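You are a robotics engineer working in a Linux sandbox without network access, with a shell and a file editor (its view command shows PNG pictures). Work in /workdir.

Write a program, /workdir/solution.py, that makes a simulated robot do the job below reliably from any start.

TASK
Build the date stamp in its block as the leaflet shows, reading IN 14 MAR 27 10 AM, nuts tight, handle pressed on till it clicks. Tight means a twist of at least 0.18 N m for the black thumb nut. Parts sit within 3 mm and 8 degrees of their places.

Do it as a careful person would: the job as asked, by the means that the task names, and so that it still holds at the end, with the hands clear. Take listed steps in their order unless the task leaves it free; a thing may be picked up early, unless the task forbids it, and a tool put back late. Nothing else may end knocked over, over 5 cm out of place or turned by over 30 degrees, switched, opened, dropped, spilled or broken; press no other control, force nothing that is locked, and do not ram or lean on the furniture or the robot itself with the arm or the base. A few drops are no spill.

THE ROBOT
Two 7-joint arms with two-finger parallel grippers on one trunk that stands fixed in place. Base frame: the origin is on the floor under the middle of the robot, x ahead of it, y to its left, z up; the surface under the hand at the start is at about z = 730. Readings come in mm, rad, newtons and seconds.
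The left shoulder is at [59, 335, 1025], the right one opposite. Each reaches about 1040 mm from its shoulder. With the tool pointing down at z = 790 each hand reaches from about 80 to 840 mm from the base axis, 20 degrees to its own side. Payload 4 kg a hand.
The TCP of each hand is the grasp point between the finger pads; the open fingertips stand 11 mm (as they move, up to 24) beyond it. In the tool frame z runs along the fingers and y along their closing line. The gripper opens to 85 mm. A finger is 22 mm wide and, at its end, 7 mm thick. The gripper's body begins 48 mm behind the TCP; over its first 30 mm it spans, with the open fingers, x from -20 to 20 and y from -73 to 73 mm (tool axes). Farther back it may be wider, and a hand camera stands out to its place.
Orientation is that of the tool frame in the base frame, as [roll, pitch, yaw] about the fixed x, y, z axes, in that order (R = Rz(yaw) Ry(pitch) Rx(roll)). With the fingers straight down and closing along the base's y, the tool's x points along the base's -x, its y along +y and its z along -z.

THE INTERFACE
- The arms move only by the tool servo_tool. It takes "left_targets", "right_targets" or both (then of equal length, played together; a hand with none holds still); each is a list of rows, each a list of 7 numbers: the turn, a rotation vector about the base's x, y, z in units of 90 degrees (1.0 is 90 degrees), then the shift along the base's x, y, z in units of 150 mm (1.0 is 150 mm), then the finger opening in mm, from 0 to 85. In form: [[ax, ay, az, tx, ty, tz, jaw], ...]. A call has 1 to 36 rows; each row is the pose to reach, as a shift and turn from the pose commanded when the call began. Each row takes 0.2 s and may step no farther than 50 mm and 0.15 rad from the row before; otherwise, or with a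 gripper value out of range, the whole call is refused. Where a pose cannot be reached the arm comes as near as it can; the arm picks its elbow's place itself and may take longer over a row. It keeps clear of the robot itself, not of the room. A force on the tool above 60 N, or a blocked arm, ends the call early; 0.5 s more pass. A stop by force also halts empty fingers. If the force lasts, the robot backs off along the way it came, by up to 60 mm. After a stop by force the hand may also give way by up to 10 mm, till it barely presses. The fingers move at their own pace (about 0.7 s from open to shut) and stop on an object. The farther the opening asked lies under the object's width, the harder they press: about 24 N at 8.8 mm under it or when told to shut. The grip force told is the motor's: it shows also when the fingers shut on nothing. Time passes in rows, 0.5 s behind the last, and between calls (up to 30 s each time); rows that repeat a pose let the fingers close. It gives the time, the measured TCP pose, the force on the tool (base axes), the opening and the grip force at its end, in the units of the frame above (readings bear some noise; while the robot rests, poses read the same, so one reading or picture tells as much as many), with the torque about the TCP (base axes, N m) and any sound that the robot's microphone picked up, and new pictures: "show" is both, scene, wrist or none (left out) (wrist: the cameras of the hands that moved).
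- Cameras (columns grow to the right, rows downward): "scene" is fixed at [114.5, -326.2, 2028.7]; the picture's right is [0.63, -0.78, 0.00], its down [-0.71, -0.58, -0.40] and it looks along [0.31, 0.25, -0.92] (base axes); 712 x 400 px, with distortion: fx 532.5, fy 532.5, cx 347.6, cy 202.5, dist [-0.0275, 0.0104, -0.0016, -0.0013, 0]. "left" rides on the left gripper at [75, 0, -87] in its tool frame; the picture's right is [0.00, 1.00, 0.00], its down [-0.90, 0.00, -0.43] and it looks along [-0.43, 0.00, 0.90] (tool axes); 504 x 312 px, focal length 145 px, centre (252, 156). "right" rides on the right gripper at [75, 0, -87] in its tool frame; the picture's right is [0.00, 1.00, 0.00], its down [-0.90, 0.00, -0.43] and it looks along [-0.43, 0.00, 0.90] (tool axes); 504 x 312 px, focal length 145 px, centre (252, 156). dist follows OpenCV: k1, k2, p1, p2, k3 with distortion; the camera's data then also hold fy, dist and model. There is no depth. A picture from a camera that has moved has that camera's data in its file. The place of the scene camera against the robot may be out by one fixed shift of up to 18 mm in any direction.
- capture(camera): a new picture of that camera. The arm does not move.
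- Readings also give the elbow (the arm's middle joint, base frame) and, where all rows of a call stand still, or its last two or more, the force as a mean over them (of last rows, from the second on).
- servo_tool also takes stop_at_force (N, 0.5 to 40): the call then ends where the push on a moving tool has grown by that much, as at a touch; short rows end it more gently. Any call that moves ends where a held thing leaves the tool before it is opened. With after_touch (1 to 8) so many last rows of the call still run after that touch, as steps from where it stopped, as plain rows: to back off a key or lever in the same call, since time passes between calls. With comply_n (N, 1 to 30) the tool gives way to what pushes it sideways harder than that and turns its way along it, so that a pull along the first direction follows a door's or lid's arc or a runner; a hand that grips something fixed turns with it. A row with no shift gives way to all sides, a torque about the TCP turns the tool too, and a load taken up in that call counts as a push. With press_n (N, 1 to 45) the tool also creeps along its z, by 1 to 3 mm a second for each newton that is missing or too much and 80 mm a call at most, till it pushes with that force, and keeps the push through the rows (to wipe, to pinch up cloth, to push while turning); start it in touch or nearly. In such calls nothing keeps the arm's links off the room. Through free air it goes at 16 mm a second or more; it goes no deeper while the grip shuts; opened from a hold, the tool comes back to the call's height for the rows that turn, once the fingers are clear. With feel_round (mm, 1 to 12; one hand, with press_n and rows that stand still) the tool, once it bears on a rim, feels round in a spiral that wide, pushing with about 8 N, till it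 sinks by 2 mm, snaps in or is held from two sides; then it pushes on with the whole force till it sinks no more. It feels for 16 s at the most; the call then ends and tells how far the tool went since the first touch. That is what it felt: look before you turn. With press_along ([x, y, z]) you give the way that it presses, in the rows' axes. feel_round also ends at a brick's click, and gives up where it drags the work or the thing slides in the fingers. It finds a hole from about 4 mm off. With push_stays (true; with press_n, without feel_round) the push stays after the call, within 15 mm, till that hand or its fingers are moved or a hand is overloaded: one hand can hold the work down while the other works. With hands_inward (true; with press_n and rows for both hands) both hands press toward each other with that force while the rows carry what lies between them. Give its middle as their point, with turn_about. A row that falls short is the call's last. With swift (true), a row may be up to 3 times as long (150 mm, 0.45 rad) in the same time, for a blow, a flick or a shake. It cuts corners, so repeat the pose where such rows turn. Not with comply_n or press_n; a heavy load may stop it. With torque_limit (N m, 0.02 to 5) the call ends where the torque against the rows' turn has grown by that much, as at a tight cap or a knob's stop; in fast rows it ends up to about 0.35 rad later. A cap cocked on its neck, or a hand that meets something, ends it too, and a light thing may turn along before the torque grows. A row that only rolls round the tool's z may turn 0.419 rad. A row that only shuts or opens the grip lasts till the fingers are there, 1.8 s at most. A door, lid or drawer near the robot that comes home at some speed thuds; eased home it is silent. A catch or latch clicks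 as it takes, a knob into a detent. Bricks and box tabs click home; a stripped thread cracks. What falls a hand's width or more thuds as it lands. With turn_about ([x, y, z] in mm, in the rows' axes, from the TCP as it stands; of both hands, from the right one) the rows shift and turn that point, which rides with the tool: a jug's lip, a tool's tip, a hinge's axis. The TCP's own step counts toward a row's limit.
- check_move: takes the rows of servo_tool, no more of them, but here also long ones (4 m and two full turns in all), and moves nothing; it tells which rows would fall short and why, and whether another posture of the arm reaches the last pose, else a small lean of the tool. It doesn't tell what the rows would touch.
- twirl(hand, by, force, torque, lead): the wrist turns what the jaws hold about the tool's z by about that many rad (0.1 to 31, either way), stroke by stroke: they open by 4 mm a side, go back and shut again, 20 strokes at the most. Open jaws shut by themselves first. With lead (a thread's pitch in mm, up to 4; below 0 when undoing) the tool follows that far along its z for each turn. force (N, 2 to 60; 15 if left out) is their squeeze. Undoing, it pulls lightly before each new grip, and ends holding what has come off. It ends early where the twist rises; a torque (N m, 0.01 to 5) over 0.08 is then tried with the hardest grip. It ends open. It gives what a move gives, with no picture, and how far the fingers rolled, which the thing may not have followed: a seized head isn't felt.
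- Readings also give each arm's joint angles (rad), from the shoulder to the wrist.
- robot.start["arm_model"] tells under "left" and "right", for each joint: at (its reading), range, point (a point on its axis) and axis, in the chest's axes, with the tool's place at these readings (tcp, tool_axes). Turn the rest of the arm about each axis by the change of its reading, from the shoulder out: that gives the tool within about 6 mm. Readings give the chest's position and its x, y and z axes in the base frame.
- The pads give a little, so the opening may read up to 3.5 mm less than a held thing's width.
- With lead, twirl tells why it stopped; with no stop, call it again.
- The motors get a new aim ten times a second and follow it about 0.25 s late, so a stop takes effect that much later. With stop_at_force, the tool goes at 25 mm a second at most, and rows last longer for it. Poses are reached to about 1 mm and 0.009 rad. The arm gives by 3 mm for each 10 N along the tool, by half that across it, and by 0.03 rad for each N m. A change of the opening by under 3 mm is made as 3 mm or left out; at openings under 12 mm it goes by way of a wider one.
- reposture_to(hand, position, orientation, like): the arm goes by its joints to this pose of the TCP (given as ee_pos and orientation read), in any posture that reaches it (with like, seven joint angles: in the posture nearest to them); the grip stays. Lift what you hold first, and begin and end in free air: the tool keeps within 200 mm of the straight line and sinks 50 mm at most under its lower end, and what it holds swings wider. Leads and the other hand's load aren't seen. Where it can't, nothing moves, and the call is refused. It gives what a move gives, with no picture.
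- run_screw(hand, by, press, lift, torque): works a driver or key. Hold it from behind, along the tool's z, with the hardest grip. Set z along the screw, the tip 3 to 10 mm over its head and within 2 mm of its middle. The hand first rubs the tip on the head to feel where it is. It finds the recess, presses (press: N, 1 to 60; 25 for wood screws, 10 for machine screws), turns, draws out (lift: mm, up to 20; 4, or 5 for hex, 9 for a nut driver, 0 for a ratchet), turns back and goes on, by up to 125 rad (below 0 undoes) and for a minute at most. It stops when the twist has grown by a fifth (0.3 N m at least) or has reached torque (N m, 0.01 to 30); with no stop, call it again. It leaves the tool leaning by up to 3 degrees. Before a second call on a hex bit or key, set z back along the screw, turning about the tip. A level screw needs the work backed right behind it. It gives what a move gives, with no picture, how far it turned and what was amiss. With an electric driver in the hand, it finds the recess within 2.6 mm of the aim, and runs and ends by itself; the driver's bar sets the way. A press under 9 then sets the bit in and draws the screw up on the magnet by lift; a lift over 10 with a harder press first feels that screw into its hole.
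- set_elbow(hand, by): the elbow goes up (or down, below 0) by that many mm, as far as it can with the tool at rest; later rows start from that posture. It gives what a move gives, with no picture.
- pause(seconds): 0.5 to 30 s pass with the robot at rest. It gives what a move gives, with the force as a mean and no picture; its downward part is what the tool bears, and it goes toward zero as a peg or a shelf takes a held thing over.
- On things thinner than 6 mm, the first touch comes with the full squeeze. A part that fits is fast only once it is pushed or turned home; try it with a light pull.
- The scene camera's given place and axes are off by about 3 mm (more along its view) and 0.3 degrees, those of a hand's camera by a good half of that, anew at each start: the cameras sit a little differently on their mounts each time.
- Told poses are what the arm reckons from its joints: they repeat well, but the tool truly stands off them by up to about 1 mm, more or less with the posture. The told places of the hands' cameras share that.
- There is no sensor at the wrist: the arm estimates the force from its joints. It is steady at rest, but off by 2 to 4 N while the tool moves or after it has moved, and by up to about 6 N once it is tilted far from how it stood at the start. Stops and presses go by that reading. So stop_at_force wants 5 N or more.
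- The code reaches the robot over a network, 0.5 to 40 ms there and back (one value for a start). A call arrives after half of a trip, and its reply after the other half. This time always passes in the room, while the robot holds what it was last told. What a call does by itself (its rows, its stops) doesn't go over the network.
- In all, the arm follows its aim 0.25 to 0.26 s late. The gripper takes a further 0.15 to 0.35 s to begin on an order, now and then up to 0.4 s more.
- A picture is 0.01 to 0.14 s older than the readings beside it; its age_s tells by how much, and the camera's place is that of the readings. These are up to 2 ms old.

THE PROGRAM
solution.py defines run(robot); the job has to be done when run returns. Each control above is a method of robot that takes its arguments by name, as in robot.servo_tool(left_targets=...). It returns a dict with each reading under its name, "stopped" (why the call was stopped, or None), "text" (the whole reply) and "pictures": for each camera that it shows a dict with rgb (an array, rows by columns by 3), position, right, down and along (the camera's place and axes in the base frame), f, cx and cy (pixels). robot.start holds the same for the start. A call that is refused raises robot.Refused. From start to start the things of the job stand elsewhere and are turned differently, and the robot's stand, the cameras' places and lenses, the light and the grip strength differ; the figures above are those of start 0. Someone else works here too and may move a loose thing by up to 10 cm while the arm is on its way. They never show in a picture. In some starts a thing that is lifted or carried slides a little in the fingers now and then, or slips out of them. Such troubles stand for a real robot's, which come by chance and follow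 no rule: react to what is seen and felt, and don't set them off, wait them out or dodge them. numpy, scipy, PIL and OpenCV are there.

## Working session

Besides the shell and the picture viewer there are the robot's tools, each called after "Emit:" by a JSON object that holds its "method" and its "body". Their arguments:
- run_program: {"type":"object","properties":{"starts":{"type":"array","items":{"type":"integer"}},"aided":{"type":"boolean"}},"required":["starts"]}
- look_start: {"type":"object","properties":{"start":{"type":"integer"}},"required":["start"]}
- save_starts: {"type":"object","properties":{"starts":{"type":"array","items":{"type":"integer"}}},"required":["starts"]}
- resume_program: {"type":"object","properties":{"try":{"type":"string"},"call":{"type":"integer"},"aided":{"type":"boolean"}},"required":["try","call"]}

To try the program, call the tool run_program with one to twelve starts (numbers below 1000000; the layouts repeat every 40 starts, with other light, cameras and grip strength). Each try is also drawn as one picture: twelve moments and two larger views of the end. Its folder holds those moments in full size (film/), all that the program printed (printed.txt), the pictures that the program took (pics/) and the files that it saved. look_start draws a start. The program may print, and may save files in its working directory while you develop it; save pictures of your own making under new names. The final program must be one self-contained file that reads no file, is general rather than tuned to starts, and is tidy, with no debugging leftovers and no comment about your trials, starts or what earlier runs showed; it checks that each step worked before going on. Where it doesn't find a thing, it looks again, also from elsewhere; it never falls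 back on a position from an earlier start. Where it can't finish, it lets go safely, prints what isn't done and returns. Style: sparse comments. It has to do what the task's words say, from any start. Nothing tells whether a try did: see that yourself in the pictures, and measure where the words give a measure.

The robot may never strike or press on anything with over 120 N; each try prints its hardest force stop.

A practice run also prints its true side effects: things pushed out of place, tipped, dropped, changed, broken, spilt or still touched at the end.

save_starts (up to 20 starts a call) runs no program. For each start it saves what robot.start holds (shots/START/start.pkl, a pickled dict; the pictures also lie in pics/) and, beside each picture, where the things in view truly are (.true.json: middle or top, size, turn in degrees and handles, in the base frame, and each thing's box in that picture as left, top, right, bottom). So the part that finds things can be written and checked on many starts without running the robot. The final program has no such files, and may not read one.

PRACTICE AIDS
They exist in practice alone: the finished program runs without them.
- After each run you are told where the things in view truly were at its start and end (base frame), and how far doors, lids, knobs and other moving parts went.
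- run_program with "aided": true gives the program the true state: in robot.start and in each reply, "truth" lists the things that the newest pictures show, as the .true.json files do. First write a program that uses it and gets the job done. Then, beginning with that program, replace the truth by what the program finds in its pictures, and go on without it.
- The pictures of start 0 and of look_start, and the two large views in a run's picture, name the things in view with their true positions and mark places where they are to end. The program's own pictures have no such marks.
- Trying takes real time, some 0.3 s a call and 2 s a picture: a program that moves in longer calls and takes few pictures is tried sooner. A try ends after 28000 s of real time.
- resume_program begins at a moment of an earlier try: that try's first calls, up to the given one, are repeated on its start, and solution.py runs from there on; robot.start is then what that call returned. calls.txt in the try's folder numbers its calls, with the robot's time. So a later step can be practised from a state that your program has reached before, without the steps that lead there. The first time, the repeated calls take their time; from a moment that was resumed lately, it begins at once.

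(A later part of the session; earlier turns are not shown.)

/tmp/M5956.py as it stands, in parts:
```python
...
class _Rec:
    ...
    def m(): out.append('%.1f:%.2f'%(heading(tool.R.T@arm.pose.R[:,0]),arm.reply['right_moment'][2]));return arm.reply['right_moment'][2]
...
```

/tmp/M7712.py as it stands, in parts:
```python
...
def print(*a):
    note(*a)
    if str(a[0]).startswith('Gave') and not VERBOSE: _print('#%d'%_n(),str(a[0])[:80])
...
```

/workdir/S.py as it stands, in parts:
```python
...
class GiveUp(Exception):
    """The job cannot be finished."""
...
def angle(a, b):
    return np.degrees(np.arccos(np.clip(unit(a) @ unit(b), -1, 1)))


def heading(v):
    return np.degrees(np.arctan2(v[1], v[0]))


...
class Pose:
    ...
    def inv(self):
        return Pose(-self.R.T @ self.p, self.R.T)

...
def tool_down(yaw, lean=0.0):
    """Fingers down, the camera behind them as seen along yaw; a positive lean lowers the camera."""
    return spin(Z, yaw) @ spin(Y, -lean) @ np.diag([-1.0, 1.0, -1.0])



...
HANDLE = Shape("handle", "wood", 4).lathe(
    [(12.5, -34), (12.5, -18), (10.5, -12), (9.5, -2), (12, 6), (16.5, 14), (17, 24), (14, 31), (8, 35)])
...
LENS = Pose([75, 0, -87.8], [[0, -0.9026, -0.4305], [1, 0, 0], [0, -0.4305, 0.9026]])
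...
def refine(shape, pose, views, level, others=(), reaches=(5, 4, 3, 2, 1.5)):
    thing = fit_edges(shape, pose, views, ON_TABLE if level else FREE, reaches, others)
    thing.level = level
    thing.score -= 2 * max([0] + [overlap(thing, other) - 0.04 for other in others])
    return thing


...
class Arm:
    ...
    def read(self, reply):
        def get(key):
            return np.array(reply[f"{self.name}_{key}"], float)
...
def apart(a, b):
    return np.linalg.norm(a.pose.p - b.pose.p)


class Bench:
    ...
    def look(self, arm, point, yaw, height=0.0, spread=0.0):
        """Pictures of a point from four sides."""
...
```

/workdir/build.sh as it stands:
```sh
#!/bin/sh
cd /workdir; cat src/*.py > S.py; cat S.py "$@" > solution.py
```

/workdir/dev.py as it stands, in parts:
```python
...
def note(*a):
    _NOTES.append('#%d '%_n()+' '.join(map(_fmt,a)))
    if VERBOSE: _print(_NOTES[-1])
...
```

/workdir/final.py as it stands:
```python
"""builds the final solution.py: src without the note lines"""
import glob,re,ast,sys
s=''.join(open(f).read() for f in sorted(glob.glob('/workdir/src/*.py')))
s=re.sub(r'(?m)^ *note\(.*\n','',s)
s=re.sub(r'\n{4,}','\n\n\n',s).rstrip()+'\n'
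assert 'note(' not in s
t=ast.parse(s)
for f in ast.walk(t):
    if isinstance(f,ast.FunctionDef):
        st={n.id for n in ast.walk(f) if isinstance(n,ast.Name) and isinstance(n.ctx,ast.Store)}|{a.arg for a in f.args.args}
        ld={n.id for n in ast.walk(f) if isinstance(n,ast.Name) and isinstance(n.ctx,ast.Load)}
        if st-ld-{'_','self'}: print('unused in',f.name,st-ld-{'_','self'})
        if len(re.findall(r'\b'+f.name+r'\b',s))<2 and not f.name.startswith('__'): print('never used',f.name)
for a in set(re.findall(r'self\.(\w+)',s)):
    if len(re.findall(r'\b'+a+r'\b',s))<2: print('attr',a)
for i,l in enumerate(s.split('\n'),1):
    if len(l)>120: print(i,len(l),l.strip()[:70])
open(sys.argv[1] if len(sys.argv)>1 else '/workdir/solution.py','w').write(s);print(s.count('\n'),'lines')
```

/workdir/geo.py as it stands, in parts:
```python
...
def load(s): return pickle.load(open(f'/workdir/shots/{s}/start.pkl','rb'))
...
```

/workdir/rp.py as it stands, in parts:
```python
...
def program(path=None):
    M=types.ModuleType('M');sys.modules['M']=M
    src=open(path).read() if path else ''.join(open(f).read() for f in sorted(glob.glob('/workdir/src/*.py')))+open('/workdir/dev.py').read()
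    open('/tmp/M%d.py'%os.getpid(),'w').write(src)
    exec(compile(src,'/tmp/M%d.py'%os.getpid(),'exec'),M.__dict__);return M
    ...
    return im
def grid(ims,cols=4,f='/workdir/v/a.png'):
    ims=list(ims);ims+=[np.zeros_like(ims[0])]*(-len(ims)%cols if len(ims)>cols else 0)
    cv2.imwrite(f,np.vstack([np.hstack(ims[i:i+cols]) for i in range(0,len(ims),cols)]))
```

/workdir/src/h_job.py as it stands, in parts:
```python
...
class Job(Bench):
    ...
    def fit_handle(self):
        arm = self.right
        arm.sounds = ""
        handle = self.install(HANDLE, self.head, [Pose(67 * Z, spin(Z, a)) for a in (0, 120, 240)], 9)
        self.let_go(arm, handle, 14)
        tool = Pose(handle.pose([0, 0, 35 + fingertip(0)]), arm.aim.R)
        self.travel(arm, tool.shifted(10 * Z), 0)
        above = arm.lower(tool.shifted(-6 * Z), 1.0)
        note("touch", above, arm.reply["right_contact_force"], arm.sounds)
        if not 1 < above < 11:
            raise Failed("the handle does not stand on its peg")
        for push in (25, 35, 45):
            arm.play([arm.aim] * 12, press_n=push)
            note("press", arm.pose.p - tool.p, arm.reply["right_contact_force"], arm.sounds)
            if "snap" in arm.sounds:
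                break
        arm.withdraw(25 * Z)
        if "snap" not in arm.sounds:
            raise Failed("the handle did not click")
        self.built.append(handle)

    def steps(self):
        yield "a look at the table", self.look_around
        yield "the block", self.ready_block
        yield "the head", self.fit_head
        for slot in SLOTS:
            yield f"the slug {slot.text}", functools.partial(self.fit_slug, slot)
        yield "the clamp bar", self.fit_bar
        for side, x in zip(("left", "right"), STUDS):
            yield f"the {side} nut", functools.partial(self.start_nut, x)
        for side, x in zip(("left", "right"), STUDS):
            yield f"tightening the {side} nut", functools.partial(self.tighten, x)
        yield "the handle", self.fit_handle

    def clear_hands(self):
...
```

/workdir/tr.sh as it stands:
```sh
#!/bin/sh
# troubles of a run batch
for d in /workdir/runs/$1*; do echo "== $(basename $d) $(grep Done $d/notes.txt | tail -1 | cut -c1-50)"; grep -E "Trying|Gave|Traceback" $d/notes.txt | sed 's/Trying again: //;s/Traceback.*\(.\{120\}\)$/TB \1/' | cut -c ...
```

View /workdir/runs/033_start1094/film.png

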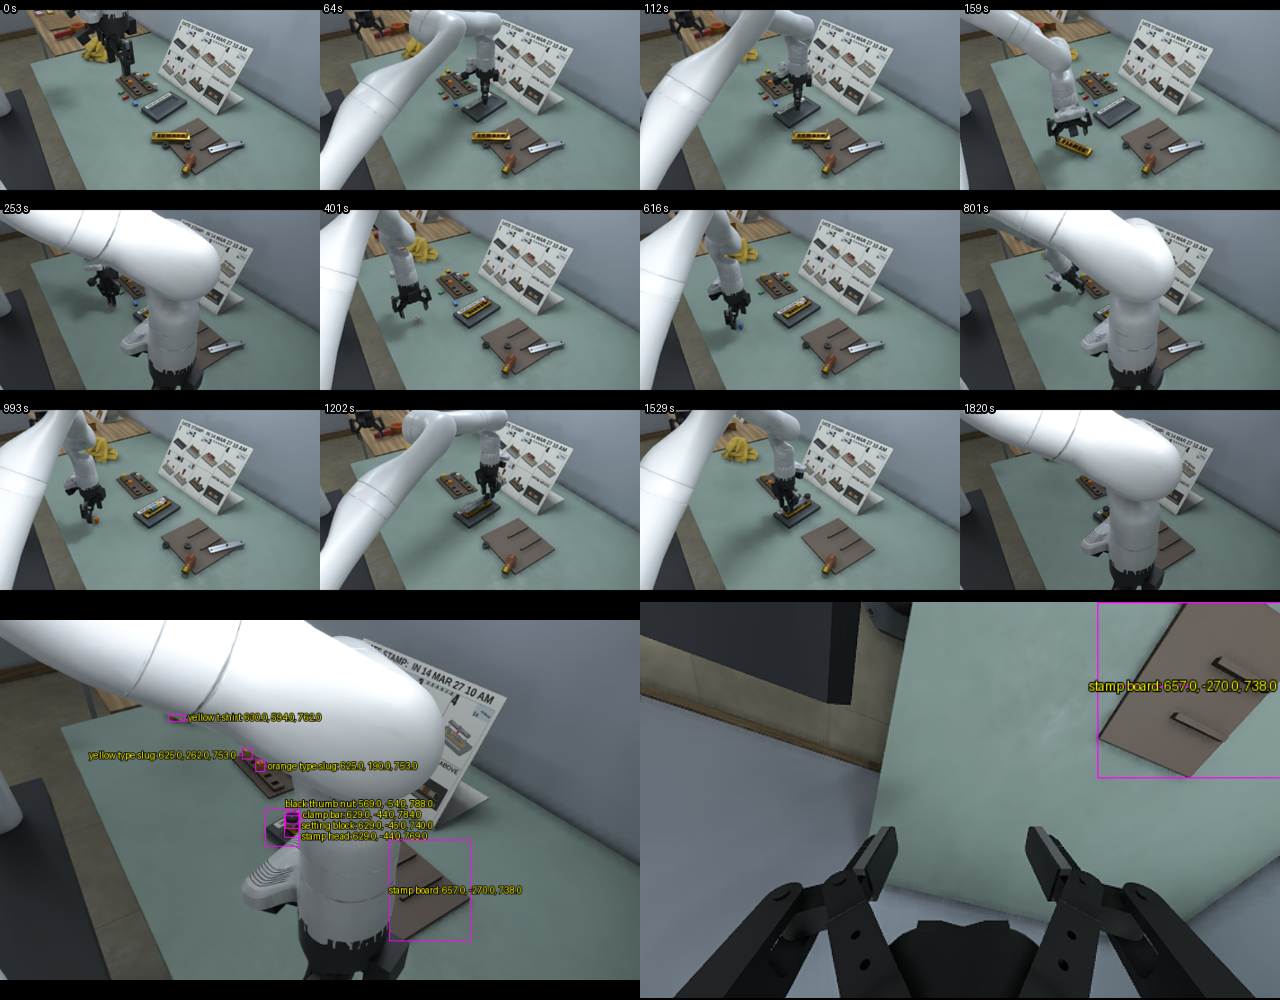

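```bash
cd /workdir && python - <<'EOF'
import pickle
D=pickle.load(open('runs/033_start1094/log.pkl','rb'))
for n,(name,k,q) in enumerate(D['log'],1):
    if n>780 and (name=='twirl' or q.get('heard')): print(n,name,q.get('stopped'),q.get('heard'),q['right_ee_pos'])
EOF
tail -22 runs/033_start1094/calls.txt | cut -c1-170; cat runs/033_start1094/printed.txt | tail -5; cat src/a_math.py
```

```text
799 twirl the twist at the wrist rose to the torque asked for None [688.8, -35.2, 808.2]
806 twirl None None [568.6, -54.8, 807.6]
807 twirl the twist at the wrist rose to the torque asked for None [568.1, -54.6, 808.1]
865 servo_tool None snap [629.0, -43.4, 875.0]
847 1787.5 s servo_tool
848 1789.4 s servo_tool
849 1791.0 s servo_tool
850 1791.7 s servo_tool
851 1795.4 s servo_tool
852 1796.1 s servo_tool
853 1796.9 s servo_tool
854 1797.6 s servo_tool
855 1798.3 s servo_tool
856 1799.0 s servo_tool
857 1799.8 s servo_tool
858 1802.9 s servo_tool
859 1804.0 s servo_tool
860 1804.7 s servo_tool
861 1805.5 s servo_tool
862 1806.9 s servo_tool
863 1810.7 s servo_tool
864 1812.7 s servo_tool
865 1815.6 s servo_tool
866 1816.3 s servo_tool
867 1817.1 s servo_tool
868 1820.3 s servo_tool
last: #867 Done: the handle. retries 2
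"""Builds the date stamp: head, six slugs, clamp bar, two nuts, handle. Units: mm, degrees, N."""
import contextlib
import copy
import functools
import itertools
import re
from dataclasses import dataclass, replace

import cv2
import numpy as np
from scipy.spatial.transform import Rotation

TABLE = 730.0
AXES = X, Y, Z = np.eye(3)


class Failed(Exception):
    """A step that did not work out."""


class Moved(Failed):
    """The block is no longer where it was."""


class Slipped(Failed):
    """The held thing has left the fingers."""


class GiveUp(Exception):
    """The job cannot be finished."""


def unit(v):
    return v / max(np.linalg.norm(v), 1e-9)


def spin(axis, degrees):
    x, y, z = axis
    k = np.array([[0, -z, y], [z, 0, -x], [-y, x, 0]])
    a = np.radians(degrees)
    return np.eye(3) + np.sin(a) * k + (1 - np.cos(a)) * k @ k


def turned(rotvec):
    return cv2.Rodrigues(np.asarray(rotvec, float))[0]


def rotvec(R):
    return Rotation.from_matrix(R).as_rotvec()


def angle(a, b):
    return np.degrees(np.arccos(np.clip(unit(a) @ unit(b), -1, 1)))


def heading(v):
    return np.degrees(np.arctan2(v[1], v[0]))


def flat(v):
    return np.array([v[0], v[1], 0.0])


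def aligning(a, b):
    """The smallest turn that brings direction a onto b."""
    axis = np.cross(a, b)
    return spin(unit(axis) if np.linalg.norm(axis) > 1e-6 else X, angle(a, b))


class Pose:
    def __init__(self, p=(0, 0, 0), R=np.eye(3)):
        self.p, self.R = np.array(p, float), np.array(R, float)

    def __matmul__(self, other):
        return Pose(self.p + self.R @ other.p, self.R @ other.R)

    def __call__(self, points):
        return np.asarray(points, float) @ self.R.T + self.p

    def inv(self):
        return Pose(-self.R.T @ self.p, self.R.T)

    def shifted(self, d):
        return Pose(self.p + d, self.R)

    def at_height(self, z):
        return Pose([self.p[0], self.p[1], z], self.R)

    def upright(self):
        """This tool pose with the fingers swung straight down."""
        return Pose(self.p, aligning(self.R[:, 2], -Z) @ self.R)

    def nudged(self, step):
        """Shifted by step[:3] and turned about its own origin by step[3:], in base axes."""
        return Pose(self.p + step[:3], turned(step[3:6]) @ self.R)


def tool_down(yaw, lean=0.0):
    """Fingers down, the camera behind them as seen along yaw; a positive lean lowers the camera."""
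    return spin(Z, yaw) @ spin(Y, -lean) @ np.diag([-1.0, 1.0, -1.0])
```

```bash
cd /workdir && cat > /tmp/t.py <<'EOF'
import pickle,glob,re,numpy as np,os
for d in sorted(glob.glob('runs/02[4-9]_*')+glob.glob('runs/03*')):
    if not os.path.exists(d+'/log.pkl'): continue
    ev=[(int(m[1]),m[2]) for m in re.finditer(r'#(\d+) Trying again: the (handle|nut) slipped',open(d+'/notes.txt').read())]
    if not ev: continue
    D=pickle.load(open(d+'/log.pkl','rb'));L=D['log'];b=D['base']
    for n,what in ev[:3]:
        name,k,q=L[n-1-b];q0=L[n-2-b][2];h='left' if 'left_targets' in k else 'right'
        pos=None
        for _,_,r in L[n-b:n-b+16]:
            c=[t['centre'] for t in r.get('truth') or [] if what in t['name'] and t['centre'][2]<780]
            if c: pos=min(c,key=lambda c:np.hypot(c[0]-q[h+'_ee_pos'][0],c[1]-q[h+'_ee_pos'][1]))
        print(d[5:],what,n,np.round(q0[h+'_ee_pos']),'->',np.round(q[h+'_ee_pos']),'rows',len(k.get(h+'_targets',[])),'lands',pos,q.get('heard') or '')
EOF
python /tmp/t.py
```

```text
024_start10 handle 668 [ 528. -388.  792.] -> [ 495. -352.  789.] rows 11 lands [490.0, -375.0, 745.0] 
024_start13 handle 879 [ 637. -240.  799.] -> [ 494. -201.  782.] rows 14 lands [99.0, -483.0, 15.0] 
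026_start24 nut 561 [ 682. -369.  789.] -> [ 639. -131.  820.] rows 20 lands [645.0, -180.0, 744.0] 
026_start24 nut 626 [442. -28. 798.] -> [392. 116. 798.] rows 17 lands None 
027_start24 nut 737 [ 644. -194.  788.] -> [ 624. -196.  791.] rows 16 lands None 
028_start31 nut 664 [ 664. -428.  790.] -> [ 694. -206.  818.] rows 20 lands [690.0, -232.0, 736.0] 
029_start0 handle 899 [ 529. -370.  789.] -> [ 477. -276.  794.] rows 12 lands [446.0, -317.0, 745.0] 
029_start0 handle 950 [ 389. -119.  824.] -> [ 427. -106.  852.] rows 20 lands [461.0, -113.0, 745.0] 
029_start13 nut 721 [ 560. -330.  789.] -> [ 502. -288.  781.] rows 16 lands [536.0, -318.0, 736.0] 
029_start21 handle 729 [ 391. -280.  823.] -> [ 506. -231.  858.] rows 20 lands [359.0, -110.0, 746.0] 
031_start332 nut 665 [ 602. -224.  791.] -> [ 597. -194.  812.] rows 20 lands [605.0, -210.0, 744.0] 
032_start43 nut 703 [ 429. -200.  782.] -> [ 500. -181.  830.] rows 21 lands [484.0, -185.0, 736.0] 
033_start1055 nut 678 [ 429. -240.  781.] -> [ 517. -192.  814.] rows 10 lands [461.0, -224.0, 736.0] 
033_start1094 nut 717 [ 476. -174.  781.] -> [ 431. -148.  779.] rows 16 lands [421.0, -147.0, 742.0] 
033_start655 nut 756 [ 746. -418.  787.] -> [ 526. -300.  805.] rows 21 lands [499.0, -386.0, 736.0] 
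033_start655 handle 846 [ 593. -368.  790.] -> [ 527. -325.  798.] rows 20 lands [491.0, -241.0, 745.0] 
```

```bash
cd /workdir && export OMP_NUM_THREADS=1 && python - <<'EOF'
s=open('src/h_job.py').read()
old="""        self.built.append(handle)

"""
new="""        handle.pose = self.head.pose @ Pose(64 * Z)
        self.built.append(handle)

    def inspect(self):
        *lower, handle = self.built
        views = self.look(self.right, handle.pose.p, heading(self.block.pose.R[:, 0]) + 45, 30, -25)
        seen = refine(HANDLE, handle.pose, views, False, [self.block] + lower)
        note("inspect", handle.pose.inv() @ seen.pose, seen.score)
        if seen.score < 0.33 or apart(seen, handle) > 3 or angle(seen.pose.R[:, 2], Z) > 7:
            raise GiveUp("the handle was not seen in its place")

"""
assert old in s; s=s.replace(old,new)
old="""        yield "the handle", self.fit_handle
"""
new=old+"""        yield "a check of the finished stamp", self.inspect
"""
assert old in s; s=s.replace(old,new)
open('src/h_job.py','w').write(s)
EOF
python - <<'EOF'
import sys; sys.path.insert(0,'/workdir')
from rp import *
M=program()
R=M.tool_down(0); print(R[:,0], M.Pose([0,0,0],R)(M.LENS.p))
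EOF
cat dev.py | head -90
```

```text
[-1.  0.  0.] [-75.    0.   87.8]


# ---- development harness
import pickle as _pk, traceback as _tb, time as _time, sys as _sys, io as _io, zlib as _zl, base64 as _b64
import faulthandler as _fh
_HANG=[_sys.__stderr__];_T=[_time.process_time()];MAXCALLS=10**6
_LOG=[];_NOTES=[];_CK={};_BASE=[0];RESUME=None
_SHAPES={s.name:s for s in [BLOCK,HEAD,BAR,NUT,HANDLE,CASE,TRAY,LEAFLET,*SLUGS.values()]}
def _fmt(a):
    if isinstance(a,Pose): return '<%s|%s>'%(' '.join('%.1f'%x for x in a.p),' '.join('%.1f'%x for x in np.degrees(rotvec(a.R))))
    if isinstance(a,Thing): return '%s%s s%.2f%s'%(a.shape.name,_fmt(a.pose),a.score,'L'*a.level)
    if isinstance(a,np.ndarray): return '[%s]'%' '.join('%.1f'%x for x in a.ravel())
    if isinstance(a,(float,np.floating)): return '%.2f'%a
    if isinstance(a,str) and '\n' in a: return ' / '.join(l[:300] for l in a.split('\n') if not l.startswith(('left','right','chest','clock','truth')))
    return str(a)
def _n(): return _BASE[0]+len(_LOG)
def note(*a):
    _NOTES.append('#%d '%_n()+' '.join(map(_fmt,a)))
    if VERBOSE: _print(_NOTES[-1])
VERBOSE=False
_print=print
def print(*a):
    note(*a)
    if str(a[0]).startswith('Gave') and not VERBOSE: _print('#%d'%_n(),str(a[0])[:80])
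def _key(rgb): return _zl.crc32(np.ascontiguousarray(rgb[:,:,:3]).tobytes())
class _Stop(BaseException): pass
class _Rec:
    def __init__(s,r): s._r=r;s.start=r.start;s.Refused=r.Refused
    def __getattr__(s,n):
        def f(**k):
            if _n()-max(_CK,default=0)>420: raise _Stop('step takes too long')
            _fh.cancel_dump_traceback_later();_t=_time.process_time()-_T[0]
            if _t>40: note('slow',_t)
            if _n()>=MAXCALLS: raise _Stop('enough')
            o=getattr(s._r,n)(**k);_T[0]=_time.process_time();_fh.dump_traceback_later(900,exit=True,file=_HANG[0]);q=dict(o);q['pictures']={c:{a:(_key(b) if a=='rgb' else b) for a,b in p.items()} for c,p in (o.get('pictures') or {}).items()}
            _LOG.append((n,k,q));return o
        return f
def _dump(job):
    class P(_pk.Pickler):
        def persistent_id(s,o):
            if isinstance(o,Shape): return 's:'+o.name
            if isinstance(o,_Rec): return 'robot'
            if isinstance(o,type) and o in (Pose,Thing,Arm,Job,Grasp,Failed,Moved,Slipped): return 'c:'+o.__name__
    for a in (job.left,job.right): a.reply={k:v for k,v in a.reply.items() if k not in('pictures','truth')}
    b=_io.BytesIO();P(b).dump(job.__dict__);return _zl.compress(b.getvalue())
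def _load(blob,robot):
    class U(_pk.Unpickler):
        def persistent_load(s,i): return robot if i=='robot' else _SHAPES[i[2:]] if i[0]=='s' else globals()[i[2:]]
    return U(_io.BytesIO(_zl.decompress(blob))).load()
_retry=Job.retry;_init=Job.__init__
def _retry2(self,step,*a):
    _CK[_n()]=_dump(self);note('CHECKPOINT')
    try: _retry(self,step,*a)
    except Exception: note(_tb.format_exc().replace('\n',' // '));raise
    self.done.append(1)
_steps=Job.steps
Job.steps=lambda self: list(_steps(self))[len(self.done):]
def _init2(self,robot):
    global JOB
    JOB=self;self.done=[]
    if RESUME:
        robot.start={**RESUME[2],**robot.start};_init(self,robot);self.__dict__.update(_load(RESUME[1],robot));_BASE[0]=RESUME[0]
    else: _init(self,robot)
Job.retry=_retry2;Job.__init__=_init2
_run=run
def run(robot):
    R=_Rec(robot);_HANG[0]=open('hang.txt','w')
    try: _run(R)
    except (Exception,_Stop): note(_tb.format_exc().replace('\n',' // '));_print('#%d CRASH'%_n(),_tb.format_exc()[-150:])
    _print('last:',([n for n in _NOTES if ' Done' in n] or [''])[-1],'retries %d'%sum('Trying' in n for n in _NOTES))
    _fh.cancel_dump_traceback_later();st=dict(R.start);st['pictures']={}
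    _pk.dump(dict(start=st,log=_LOG,ck=_CK,base=_BASE[0]),open('log.pkl','wb'));open('notes.txt','w').write('\n'.join(_NOTES)+'\n')
```

```bash
cd /workdir && sed -i 's/+ 45, 30, -25)/+ 45, 30, 25)/' src/h_job.py && grep -n "45, 30, 25" src/h_job.py && ./build.sh dev.py && python final.py /tmp/f.py && df -h /workdir | tail -1
```

```text
216:        views = self.look(self.right, handle.pose.p, heading(self.block.pose.R[:, 0]) + 45, 30, 25)
never used run
1747 lines
/dev/vda        252G  6.6G   75G   9% /
```

Emit:
{"method": "run_program", "body": {"starts": [1200,1241,1284,1326,1367,1421,1464,1509,1551,1599], "aided": true}}

```text
start 1200: the program ran to its end; ended at 1651 s after 783 calls; force stops 0; side effects: none; picture: runs/034_start1200/film.png
truly, at the start (base frame, mm): setting block middle [584.0, -51.0, 740.0], turned -82.0 degrees; stamp head middle [597.0, -292.0, 771.0], turned -67.0 degrees; red type slug middle [587.0, 320.0, 736.0], turned -153.0 degrees; white type slug middle [695.0, 82.0, 738.0], turned -143.0 degrees; yellow type slug middle [508.0, 245.0, 740.0], turned -63.0 degrees; blue type slug middle [504.0, 172.0, 738.0], turned -99.0 degrees; green type slug middle [545.0, 287.0, 753.0], turned -39.0 degrees; orange type slug middle [605.0, 165.0, 753.0], turned -18.0 degrees; clamp bar middle [652.0, -268.0, 756.0], turned -67.0 degrees; black thumb nut middle [517.0, -283.0, 744.0], turned 43.0 degrees; black thumb nut middle [687.0, -376.0, 736.0], turned 95.0 degrees; stamp handle middle [516.0, -384.0, 751.0], turned -157.0 degrees; stamp board middle [592.0, -294.0, 738.0], turned -67.0 degrees; orange type slug middle [575.0, 190.0, 753.0], turned -90.0 degrees; yellow type slug middle [575.0, 262.0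, 753.0], turned -90.0 degrees; green type slug middle [639.0, 154.0, 753.0], turned -90.0 degrees
truly, at the end (base frame, mm): setting block middle [584.0, -51.0, 740.0], turned -82.0 degrees; stamp head middle [584.0, -51.0, 769.0], turned -82.0 degrees; orange type slug middle [590.0, -94.0, 759.0], turned -82.0 degrees; clamp bar middle [584.0, -51.0, 784.0], turned 98.0 degrees; black thumb nut middle [576.0, 10.0, 788.0], turned -17.0 degrees; black thumb nut middle [593.0, -111.0, 788.0], turned -42.0 degrees; stamp handle middle [584.0, -51.0, 817.0], turned -152.0 degrees; yellow t-shirt middle [580.0, 595.0, 762.0], its own corners (two of the hem, then the upper outer ends) [[501.0, 590.0, 731.0], [573.0, 599.0, 731.0], [629.0, 496.0, 731.0], [525.0, 671.0, 731.0]], the middle of its top edge [663.0, 572.0, 735.0], 21% lying open; yellow type slug middle [575.0, 262.0, 753.0], turned -90.0 degrees; stamp board middle [592.0, -294.0, 738.0], turned -67.0 degrees; orange type slug middle [575.0, 190.0, 753.0], turned -90.0 degrees; white type slug middle [639.0, 226.0, 753.0], turned -90.0 degrees; type case middle [607.0, 190.0, 739.0], turned -90.0 degrees
last: #781 Done: a check of the finished stamp. retries 0

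start 1241: the program ran to its end; ended at 1646 s after 757 calls; force stops 0; side effects: none; picture: runs/034_start1241/film.png
truly, at the start (base frame, mm): setting block middle [689.0, -93.0, 740.0], turned 83.0 degrees; stamp head middle [627.0, -251.0, 767.0], turned 117.0 degrees; red type slug middle [655.0, 122.0, 753.0], turned 13.0 degrees; white type slug middle [732.0, 137.0, 745.0], turned 91.0 degrees; yellow type slug middle [659.0, 64.0, 753.0], turned 42.0 degrees; blue type slug middle [665.0, 234.0, 753.0], turned -171.0 degrees; green type slug middle [727.0, 15.0, 738.0], turned 22.0 degrees; orange type slug middle [597.0, -25.0, 745.0], turned 136.0 degrees; clamp bar middle [761.0, -348.0, 745.0], turned 90.0 degrees; black thumb nut middle [567.0, -261.0, 744.0], turned 28.0 degrees; black thumb nut middle [695.0, -388.0, 744.0], turned 121.0 degrees; stamp handle middle [622.0, -372.0, 753.0], turned -33.0 degrees; yellow type slug middle [625.0, 212.0, 753.0], turned -90.0 degrees; orange type slug middle [625.0, 140.0, 753.0], turned -90.0 degrees; white type slug middle [689.0, 176.0, 753.0], turned -90.0 degrees; type case middle [657.0, 140.0, 739.0], turned -90.0 degrees
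truly, at the end (base frame, mm): setting block middle [689.0, -93.0, 740.0], turned 83.0 degrees; stamp head middle [689.0, -93.0, 769.0], turned 83.0 degrees; red type slug middle [684.0, -137.0, 759.0], turned 83.0 degrees; white type slug middle [686.0, -121.0, 759.0], turned 83.0 degrees; yellow type slug middle [688.0, -101.0, 759.0], turned 83.0 degrees; blue type slug middle [691.0, -81.0, 759.0], turned 83.0 degrees; green type slug middle [693.0, -65.0, 759.0], turned 83.0 degrees; orange type slug middle [695.0, -49.0, 759.0], turned 82.0 degrees; clamp bar middle [690.0, -93.0, 784.0], turned -97.0 degrees; black thumb nut middle [697.0, -32.0, 788.0], turned 44.0 degrees; black thumb nut middle [682.0, -153.0, 788.0], turned 172.0 degrees; stamp handle middle [690.0, -93.0, 817.0], turned -77.0 degrees; yellow t-shirt middle [630.0, 544.0, 762.0], its own corners (two of the hem, then the upper outer ends) [[551.0, 540.0, 731.0], [623.0, 549.0, 731.0], [679.0, 446.0, 731.0], [575.0, 621.0, 731.0]], the middle of its top edge [714.0, 522.0, 735.0], 21% lying open; stamp board middle [657.0, -320.0, 738.0], turned -90.0 degrees; yellow type slug middle [625.0, 212.0, 753.0], turned -90.0 degrees
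last: #756 Done: a check of the finished stamp. retries 0

start 1284: the program ran to its end; ended at 1900 s after 908 calls; force stops 0; side effects: none; picture: runs/034_start1284/film.png
truly, at the start (base frame, mm): setting block middle [574.0, -31.0, 740.0], turned -170.0 degrees; stamp head middle [612.0, -220.0, 771.0], turned -90.0 degrees; red type slug middle [697.0, 169.0, 736.0], turned 21.0 degrees; white type slug middle [606.0, 164.0, 753.0], turned -90.0 degrees; yellow type slug middle [711.0, 296.0, 738.0], turned -79.0 degrees; blue type slug middle [619.0, 338.0, 753.0], turned 49.0 degrees; green type slug middle [514.0, 259.0, 736.0], turned -164.0 degrees; orange type slug middle [548.0, 152.0, 753.0], turned -174.0 degrees; clamp bar middle [672.0, -220.0, 756.0], turned -90.0 degrees; black thumb nut middle [503.0, -165.0, 738.0], turned 160.0 degrees; black thumb nut middle [556.0, -179.0, 744.0], turned -7.0 degrees; stamp handle middle [532.0, -269.0, 753.0], turned 82.0 degrees; stamp board middle [607.0, -220.0, 738.0], turned -90.0 degrees; orange type slug middle [575.0, 240.0, 753.0], turned -90.0 degrees; yellow type slug middle [575.0, 312.0, 753.0], turned -90.0 degrees; green type slug middle [639.0, 204.0, 753.0], turned -90.0 degrees
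truly, at the end (base frame, mm): setting block middle [623.0, -3.0, 740.0], turned -171.0 degrees; green type slug middle [596.0, -8.0, 759.0], turned -171.0 degrees; orange type slug middle [580.0, -10.0, 759.0], turned -171.0 degrees; yellow t-shirt middle [580.0, 644.0, 762.0], its own corners (two of the hem, then the upper outer ends) [[501.0, 640.0, 731.0], [573.0, 649.0, 731.0], [629.0, 546.0, 731.0], [525.0, 721.0, 731.0]], the middle of its top edge [664.0, 622.0, 735.0], 21% lying open; white type slug middle [639.0, 276.0, 753.0], turned -90.0 degrees; type case middle [607.0, 240.0, 739.0], turned -90.0 degrees; stamp board middle [607.0, -220.0, 738.0], turned -90.0 degrees; green type slug middle [639.0, 204.0, 753.0], turned -90.0 degrees
last: #907 Done: a check of the finished stamp. retries 3

start 1326: the program ran to its end; ended at 1661 s after 775 calls; force stops 0; side effects: none; picture: runs/034_start1326/film.png
truly, at the start (base frame, mm): setting block middle [606.0, -81.0, 740.0], turned 88.0 degrees; stamp head middle [584.0, -305.0, 764.0], turned -167.0 degrees; red type slug middle [692.0, 35.0, 745.0], turned 50.0 degrees; white type slug middle [761.0, 146.0, 738.0], turned -102.0 degrees; yellow type slug middle [695.0, 150.0, 753.0], turned -89.0 degrees; blue type slug middle [601.0, 49.0, 753.0], turned 90.0 degrees; green type slug middle [585.0, 177.0, 745.0], turned -157.0 degrees; orange type slug middle [660.0, 224.0, 753.0], turned -21.0 degrees; clamp bar middle [582.0, -421.0, 748.0], turned 27.0 degrees; black thumb nut middle [570.0, -248.0, 744.0], turned 10.0 degrees; black thumb nut middle [573.0, -366.0, 741.0], turned 129.0 degrees; stamp handle middle [755.0, -408.0, 749.0], turned -19.0 degrees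; stamp board middle [669.0, -315.0, 738.0], turned -83.0 degrees; yellow type slug middle [629.0, 221.0, 753.0], turned -89.0 degrees; orange type slug middle [631.0, 149.0, 753.0], turned -89.0 degrees; white type slug middle [694.0, 186.0, 753.0], turned -89.0 degrees
truly, at the end (base frame, mm): setting block middle [606.0, -81.0, 740.0], turned 88.0 degrees; stamp head middle [606.0, -81.0, 769.0], turned 88.0 degrees; green type slug middle [608.0, -54.0, 759.0], turned 88.0 degrees; orange type slug middle [608.0, -38.0, 759.0], turned 88.0 degrees; clamp bar middle [606.0, -81.0, 784.0], turned -92.0 degrees; black thumb nut middle [609.0, -20.0, 788.0], turned 19.0 degrees; black thumb nut middle [604.0, -142.0, 788.0], turned 160.0 degrees; stamp handle middle [606.0, -81.0, 817.0], turned 50.0 degrees; yellow t-shirt middle [630.0, 545.0, 762.0], its own corners (two of the hem, then the upper outer ends) [[551.0, 540.0, 731.0], [623.0, 549.0, 731.0], [679.0, 446.0, 731.0], [575.0, 621.0, 731.0]], the middle of its top edge [713.0, 522.0, 735.0], 21% lying open; stamp board middle [669.0, -315.0, 738.0], turned -83.0 degrees; yellow type slug middle [629.0, 221.0, 753.0], turned -89.0 degrees
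last: #774 Done: a check of the finished stamp. retries 0

start 1367: the program ran to its end; ended at 1743 s after 844 calls; force stops 0; side effects: none; picture: runs/034_start1367/film.png
truly, at the start (base frame, mm): setting block middle [639.0, -24.0, 740.0], turned 11.0 degrees; stamp head middle [654.0, -148.0, 765.0], turned 74.0 degrees; red type slug middle [755.0, 218.0, 738.0], turned 85.0 degrees; white type slug middle [659.0, 350.0, 745.0], turned -108.0 degrees; yellow type slug middle [655.0, 143.0, 753.0], turned -99.0 degrees; blue type slug middle [750.0, 245.0, 738.0], turned 91.0 degrees; green type slug middle [654.0, 224.0, 753.0], turned 80.0 degrees; orange type slug middle [751.0, 325.0, 737.0], turned 43.0 degrees; clamp bar middle [732.0, -231.0, 756.0], turned -87.0 degrees; black thumb nut middle [655.0, -306.0, 744.0], turned -64.0 degrees; black thumb nut middle [582.0, -238.0, 744.0], turned -54.0 degrees; stamp handle middle [575.0, -305.0, 750.0], turned -167.0 degrees; stamp board middle [667.0, -234.0, 738.0], turned -87.0 degrees; orange type slug middle [625.0, 240.0, 753.0], turned -90.0 degrees; yellow type slug middle [625.0, 312.0, 753.0], turned -90.0 degrees; type case middle [657.0, 240.0, 739.0], turned -90.0 degrees
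truly, at the end (base frame, mm): setting block middle [620.0, -27.0, 740.0], turned 11.0 degrees; stamp head middle [620.0, -27.0, 769.0], turned 11.0 degrees; orange type slug middle [662.0, -18.0, 759.0], turned 11.0 degrees; clamp bar middle [620.0, -27.0, 784.0], turned -169.0 degrees; black thumb nut middle [560.0, -39.0, 788.0], turned -88.0 degrees; black thumb nut middle [680.0, -15.0, 788.0], turned -150.0 degrees; stamp handle middle [620.0, -27.0, 817.0], turned 71.0 degrees; yellow t-shirt middle [630.0, 644.0, 762.0], its own corners (two of the hem, then the upper outer ends) [[551.0, 640.0, 731.0], [623.0, 649.0, 731.0], [679.0, 546.0, 731.0], [575.0, 721.0, 731.0]], the middle of its top edge [714.0, 622.0, 735.0], 21% lying open; yellow type slug middle [625.0, 312.0, 753.0], turned -90.0 degrees; orange type slug middle [625.0, 240.0, 753.0], turned -90.0 degrees; white type slug middle [689.0, 276.0, 753.0], turned -90.0 degrees; type case middle [657.0, 240.0, 739.0], turned -90.0 degrees; stamp board middle [667.0, -234.0, 738.0], turned -87.0 degrees
last: #842 Done: a check of the finished stamp. retries 2

start 1421: the program ran to its end; ended at 1678 s after 804 calls; force stops 0; side effects: none; picture: runs/034_start1421/film.png
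truly, at the start (base frame, mm): setting block middle [633.0, -178.0, 740.0], turned -104.0 degrees; stamp head middle [625.0, -450.0, 763.0], turned -85.0 degrees; red type slug middle [651.0, 149.0, 745.0], turned -92.0 degrees; white type slug middle [656.0, -30.0, 753.0], turned -3.0 degrees; yellow type slug middle [683.0, 172.0, 738.0], turned 22.0 degrees; blue type slug middle [748.0, 99.0, 737.0], turned 86.0 degrees; green type slug middle [657.0, 91.0, 753.0], turned -146.0 degrees; orange type slug middle [560.0, -29.0, 738.0], turned -76.0 degrees; clamp bar middle [704.0, -529.0, 748.0], turned 86.0 degrees; black thumb nut middle [670.0, -323.0, 744.0], turned 176.0 degrees; black thumb nut middle [680.0, -520.0, 744.0], turned -162.0 degrees; stamp handle middle [495.0, -487.0, 745.0], turned -30.0 degrees; yellow type slug middle [625.0, 112.0, 753.0], turned -90.0 degrees; orange type slug middle [625.0, 40.0, 753.0], turned -90.0 degrees; white type slug middle [689.0, 76.0, 753.0], turned -90.0 degrees; type case middle [657.0, 40.0, 739.0], turned -90.0 degrees
truly, at the end (base frame, mm): setting block middle [633.0, -178.0, 740.0], turned -104.0 degrees; stamp head middle [633.0, -178.0, 769.0], turned -104.0 degrees; red type slug middle [643.0, -135.0, 759.0], turned -104.0 degrees; white type slug middle [639.0, -150.0, 759.0], turned -104.0 degrees; yellow type slug middle [635.0, -170.0, 759.0], turned -103.0 degrees; blue type slug middle [630.0, -189.0, 759.0], turned -104.0 degrees; green type slug middle [626.0, -205.0, 759.0], turned -104.0 degrees; orange type slug middle [622.0, -220.0, 759.0], turned -104.0 degrees; clamp bar middle [632.0, -178.0, 784.0], turned 76.0 degrees; black thumb nut middle [647.0, -119.0, 788.0],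 turned 26.0 degrees; black thumb nut middle [618.0, -237.0, 788.0], turned 10.0 degrees; stamp handle middle [632.0, -178.0, 817.0], turned 139.0 degrees; yellow t-shirt middle [630.0, 445.0, 762.0], its own corners (two of the hem, then the upper outer ends) [[551.0, 440.0, 731.0], [623.0, 449.0, 731.0], [679.0, 346.0, 731.0], [575.0, 521.0, 731.0]], the middle of its top edge [713.0, 422.0, 735.0], 21% lying open; stamp board middle [657.0, -425.0, 738.0], turned -83.0 degrees
last: #802 Done: a check of the finished stamp. retries 1

start 1464: the program ran to its end; ended at 1605 s after 734 calls; force stops 0; side effects: none; picture: runs/034_start1464/film.png
truly, at the start (base frame, mm): setting block middle [616.0, -27.0, 740.0], turned -154.0 degrees; stamp head middle [612.0, -270.0, 771.0], turned -90.0 degrees; red type slug middle [543.0, 213.0, 753.0], turned 52.0 degrees; white type slug middle [607.0, 202.0, 753.0], turned -68.0 degrees; yellow type slug middle [549.0, 148.0, 753.0], turned 65.0 degrees; blue type slug middle [662.0, 299.0, 745.0], turned 106.0 degrees; green type slug middle [670.0, 217.0, 753.0], turned 40.0 degrees; orange type slug middle [702.0, 254.0, 737.0], turned -167.0 degrees; clamp bar middle [672.0, -270.0, 756.0], turned -90.0 degrees; black thumb nut middle [505.0, -203.0, 740.0], turned -140.0 degrees; black thumb nut middle [683.0, -368.0, 744.0], turned -84.0 degrees; stamp handle middle [614.0, -412.0, 745.0], turned -98.0 degrees; orange type slug middle [575.0, 190.0, 753.0], turned -90.0 degrees; yellow type slug middle [575.0, 262.0, 753.0], turned -90.0 degrees; stamp board middle [607.0, -270.0, 738.0], turned -90.0 degrees; white type slug middle [639.0, 226.0, 753.0], turned -90.0 degrees
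truly, at the end (base frame, mm): setting block middle [616.0, -27.0, 740.0], turned -154.0 degrees; stamp head middle [615.0, -28.0, 769.0], turned -154.0 degrees; orange type slug middle [576.0, -47.0, 759.0], turned -154.0 degrees; clamp bar middle [616.0, -27.0, 784.0], turned 26.0 degrees; black thumb nut middle [670.0, -1.0, 788.0], turned 19.0 degrees; black thumb nut middle [561.0, -55.0, 788.0], turned 48.0 degrees; stamp handle middle [616.0, -27.0, 817.0], turned 49.0 degrees; yellow t-shirt middle [580.0, 594.0, 762.0], its own corners (two of the hem, then the upper outer ends) [[501.0, 590.0, 731.0], [573.0, 599.0, 731.0], [629.0, 496.0, 731.0], [525.0, 671.0, 731.0]], the middle of its top edge [664.0, 572.0, 735.0], 21% lying open; yellow type slug middle [575.0, 262.0, 753.0], turned -90.0 degrees; stamp board middle [607.0, -270.0, 738.0], turned -90.0 degrees; orange type slug middle [575.0, 190.0, 753.0], turned -90.0 degrees; white type slug middle [639.0, 226.0, 753.0], turned -90.0 degrees; type case middle [607.0, 190.0, 739.0], turned -90.0 degrees
last: #732 Done: a check of the finished stamp. retries 0

start 1509: the program ran to its end; ended at 1452 s after 658 calls; force stops 0; side effects: none; picture: runs/034_start1509/film.png
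truly, at the start (base frame, mm): setting block middle [621.0, -114.0, 740.0], turned -2.0 degrees; stamp head middle [646.0, -366.0, 771.0], turned -93.0 degrees; red type slug middle [712.0, 18.0, 753.0], turned 173.0 degrees; white type slug middle [706.0, -40.0, 738.0], turned -39.0 degrees; yellow type slug middle [714.0, 225.0, 740.0], turned 43.0 degrees; blue type slug middle [733.0, 75.0, 745.0], turned 115.0 degrees; green type slug middle [740.0, 150.0, 736.0], turned 133.0 degrees; orange type slug middle [661.0, 17.0, 753.0], turned 54.0 degrees; clamp bar middle [706.0, -369.0, 756.0], turned -93.0 degrees; black thumb nut middle [580.0, -449.0, 744.0], turned -51.0 degrees; black thumb nut middle [556.0, -371.0, 744.0], turned -89.0 degrees; stamp handle middle [691.0, -539.0, 745.0], turned 117.0 degrees; stamp board middle [641.0, -366.0, 738.0], turned -93.0 degrees; yellow type slug middle [625.0, 162.0, 753.0], turned -90.0 degrees; orange type slug middle [625.0, 90.0, 753.0], turned -90.0 degrees; type case middle [657.0, 90.0, 739.0], turned -90.0 degrees
truly, at the end (base frame, mm): setting block middle [621.0, -114.0, 740.0], turned -2.0 degrees; stamp head middle [621.0, -114.0, 769.0], turned -2.0 degrees; green type slug middle [648.0, -115.0, 759.0], turned -2.0 degrees; clamp bar middle [621.0, -115.0, 784.0], turned 178.0 degrees; black thumb nut middle [560.0, -112.0, 788.0], turned -82.0 degrees; black thumb nut middle [681.0, -116.0, 788.0], turned -134.0 degrees; stamp handle middle [621.0, -115.0, 817.0], turned -48.0 degrees; yellow t-shirt middle [630.0, 494.0, 762.0], its own corners (two of the hem, then the upper outer ends) [[551.0, 490.0, 731.0], [623.0, 499.0, 731.0], [679.0, 396.0, 731.0], [575.0, 571.0, 731.0]], the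 middle of its top edge [714.0, 472.0, 735.0], 21% lying open; stamp board middle [641.0, -366.0, 738.0], turned -93.0 degrees
last: #656 Done: a check of the finished stamp. retries 0

start 1551: the program ran to its end; ended at 1638 s after 760 calls; force stops 0; side effects: none; picture: runs/034_start1551/film.png
truly, at the start (base frame, mm): setting block middle [648.0, -122.0, 740.0], turned -166.0 degrees; stamp head middle [568.0, -302.0, 763.0], turned 76.0 degrees; red type slug middle [758.0, 61.0, 736.0], turned -58.0 degrees; white type slug middle [625.0, 18.0, 753.0], turned -90.0 degrees; yellow type slug middle [749.0, 103.0, 740.0], turned -118.0 degrees; blue type slug middle [576.0, 47.0, 737.0], turned 31.0 degrees; green type slug middle [652.0, 221.0, 738.0], turned 22.0 degrees; orange type slug middle [558.0, 72.0, 737.0], turned -20.0 degrees; clamp bar middle [726.0, -474.0, 748.0], turned -89.0 degrees; black thumb nut middle [665.0, -427.0, 744.0], turned -91.0 degrees; black thumb nut middle [657.0, -286.0, 744.0], turned -101.0 degrees; stamp handle middle [557.0, -448.0, 751.0], turned 74.0 degrees; orange type slug middle [625.0, 90.0, 753.0], turned -90.0 degrees; yellow type slug middle [625.0, 162.0, 753.0], turned -90.0 degrees; white type slug middle [689.0, 126.0, 753.0], turned -90.0 degrees; type case middle [657.0, 90.0, 739.0], turned -90.0 degrees
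truly, at the end (base frame, mm): setting block middle [593.0, -106.0, 740.0], turned -166.0 degrees; stamp head middle [593.0, -106.0, 769.0], turned -166.0 degrees; red type slug middle [636.0, -95.0, 759.0], turned -165.0 degrees; white type slug middle [621.0, -99.0, 759.0], turned -165.0 degrees; yellow type slug middle [601.0, -104.0, 759.0], turned -165.0 degrees; blue type slug middle [582.0, -109.0, 759.0], turned -165.0 degrees; green type slug middle [567.0, -113.0, 759.0], turned -165.0 degrees; orange type slug middle [551.0, -117.0, 759.0], turned -165.0 degrees; clamp bar middle [593.0, -106.0, 784.0], turned 14.0 degrees; black thumb nut middle [652.0, -91.0, 788.0], turned 97.0 degrees; black thumb nut middle [534.0, -121.0, 788.0], turned 26.0 degrees; stamp handle middle [593.0, -106.0, 817.0], turned 115.0 degrees; yellow t-shirt middle [630.0, 495.0, 762.0], its own corners (two of the hem, then the upper outer ends) [[551.0, 490.0, 731.0], [623.0, 499.0, 731.0], [679.0, 396.0, 731.0], [575.0, 571.0, 731.0]], the middle of its top edge [713.0, 472.0, 735.0], 21% lying open; stamp board middle [657.0, -370.0, 738.0], turned -90.0 degrees
last: #759 Done: a check of the finished stamp. retries 0

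start 1599: the program ran to its end; ended at 1747 s after 845 calls; force stops 0; side effects: none; picture: runs/034_start1599/film.png
truly, at the start (base frame, mm): setting block middle [717.0, -190.0, 740.0], turned -90.0 degrees; stamp head middle [667.0, -365.0, 763.0], turned -106.0 degrees; red type slug middle [707.0, -2.0, 753.0], turned -1.0 degrees; white type slug middle [771.0, -19.0, 753.0], turned -12.0 degrees; yellow type slug middle [615.0, 11.0, 740.0], turned -51.0 degrees; blue type slug middle [758.0, -78.0, 738.0], turned 141.0 degrees; green type slug middle [721.0, -76.0, 738.0], turned 18.0 degrees; orange type slug middle [603.0, 58.0, 737.0], turned -25.0 degrees; clamp bar middle [766.0, -383.0, 756.0], turned -89.0 degrees; black thumb nut middle [605.0, -341.0, 744.0], turned -9.0 degrees; black thumb nut middle [604.0, -429.0, 744.0], turned 148.0 degrees; stamp handle middle [700.0, -504.0, 754.0], turned 174.0 degrees; stamp board middle [697.0, -422.0, 738.0], turned -86.0 degrees; yellow type slug middle [675.0, 112.0, 753.0], turned -90.0 degrees; orange type slug middle [675.0, 40.0, 753.0], turned -90.0 degrees; type case middle [707.0, 40.0, 739.0], turned -90.0 degrees
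truly, at the end (base frame, mm): setting block middle [717.0, -190.0, 740.0], turned -90.0 degrees; stamp head middle [717.0, -189.0, 769.0], turned -90.0 degrees; orange type slug middle [717.0, -233.0, 759.0], turned -90.0 degrees; clamp bar middle [717.0, -189.0, 784.0], turned 90.0 degrees; black thumb nut middle [717.0, -128.0, 788.0], turned -114.0 degrees; black thumb nut middle [717.0, -250.0, 788.0], turned -19.0 degrees; stamp handle middle [717.0, -189.0, 817.0], turned -162.0 degrees; yellow t-shirt middle [680.0, 445.0, 762.0], its own corners (two of the hem, then the upper outer ends) [[601.0, 440.0, 731.0], [673.0, 449.0, 731.0], [729.0, 346.0, 731.0], [625.0, 521.0, 731.0]], the middle of its top edge [763.0, 422.0, 735.0], 21% lying open; stamp board middle [697.0, -422.0, 738.0], turned -86.0 degrees
last: #843 Done: a check of the finished stamp. retries 3
```

```bash
cd /workdir && ./tr.sh 034 8; grep -h inspect runs/034*/notes.txt
cat > endpics.py <<'EOF'
"""montage of the last-look pictures of a batch: python endpics.py 034"""
import glob,sys,json,cv2,numpy as np,os
rows=[]
for d in sorted(glob.glob('/workdir/runs/'+sys.argv[1]+'*')):
    f=sorted(glob.glob(d+'/pics/*_right.png'),key=lambda p:int(os.path.basename(p).split('_')[0]))
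    ims=[cv2.imread(p)[85:235,152:352] for p in f[-4:]]
    row=cv2.resize(np.hstack(ims),None,fx=1.2,fy=1.2,interpolation=cv2.INTER_CUBIC)
    cv2.putText(row,d.split('start')[-1],(4,16),0,.55,(0,255,255),2);rows.append(row)
rows+=[rows[0]*0]*(len(rows)%2)
cv2.imwrite('/workdir/v/a.png',np.vstack([np.hstack(rows[i:i+2]) for i in range(0,len(rows),2)]))
EOF
ls runs/034_start1284/pics | tail -4; python endpics.py 034
```

```text
== 034_start1200 #781 Done: a check of the finished stamp.
== 034_start1241 #756 Done: a check of the finished stamp.
== 034_start1284 #907 Done: a check of the finished stamp.
#219 the white slug slipped out of the fingers.
#327 the yellow slug slipped out of the fingers.
#527 the stamp is not where it was seen.
== 034_start1326 #774 Done: a check of the finished stamp.
== 034_start1367 #842 Done: a check of the finished stamp.
#45 the right arm did not arrive (fell short).
#157 the fingers met something beside the red slug.
== 034_start1421 #802 Done: a check of the finished stamp.
#253 the yellow slug slipped out of the fingers.
== 034_start1464 #732 Done: a check of the finished stamp.
== 034_start1509 #656 Done: a check of the finished stamp.
== 034_start1551 #759 Done: a check of the finished stamp.
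== 034_start1599 #843 Done: a check of the finished stamp.
#91 the head slipped out of the fingers.
#167 the red slug slipped out of the fingers.
#312 the yellow slug slipped out of the fingers.
#781 inspect <0.4 0.4 0.4|-0.1 -0.1 -4.9> 0.67
#756 inspect <-0.1 -1.0 0.4|0.4 0.0 12.5> 0.65
#907 inspect <0.5 -0.6 0.4|0.2 -0.5 39.8> 0.50
#774 inspect <-0.3 -1.2 0.0|0.0 0.3 -1.0> 0.60
#842 inspect <0.0 -0.5 0.6|0.0 0.3 1.5> 0.55
#802 inspect <1.2 -0.5 0.3|-0.2 -0.1 12.9> 0.62
#732 inspect <-0.6 0.1 0.7|0.1 -0.1 -9.0> 0.55
#656 inspect <0.9 -0.7 1.1|0.2 -0.0 7.3> 0.63
#759 inspect <0.2 0.1 0.9|0.3 -0.3 -4.4> 0.58
#843 inspect <-0.6 -0.7 0.4|-0.1 0.1 4.4> 0.64
968_right.json
968_right.png
970_right.json
970_right.png
```

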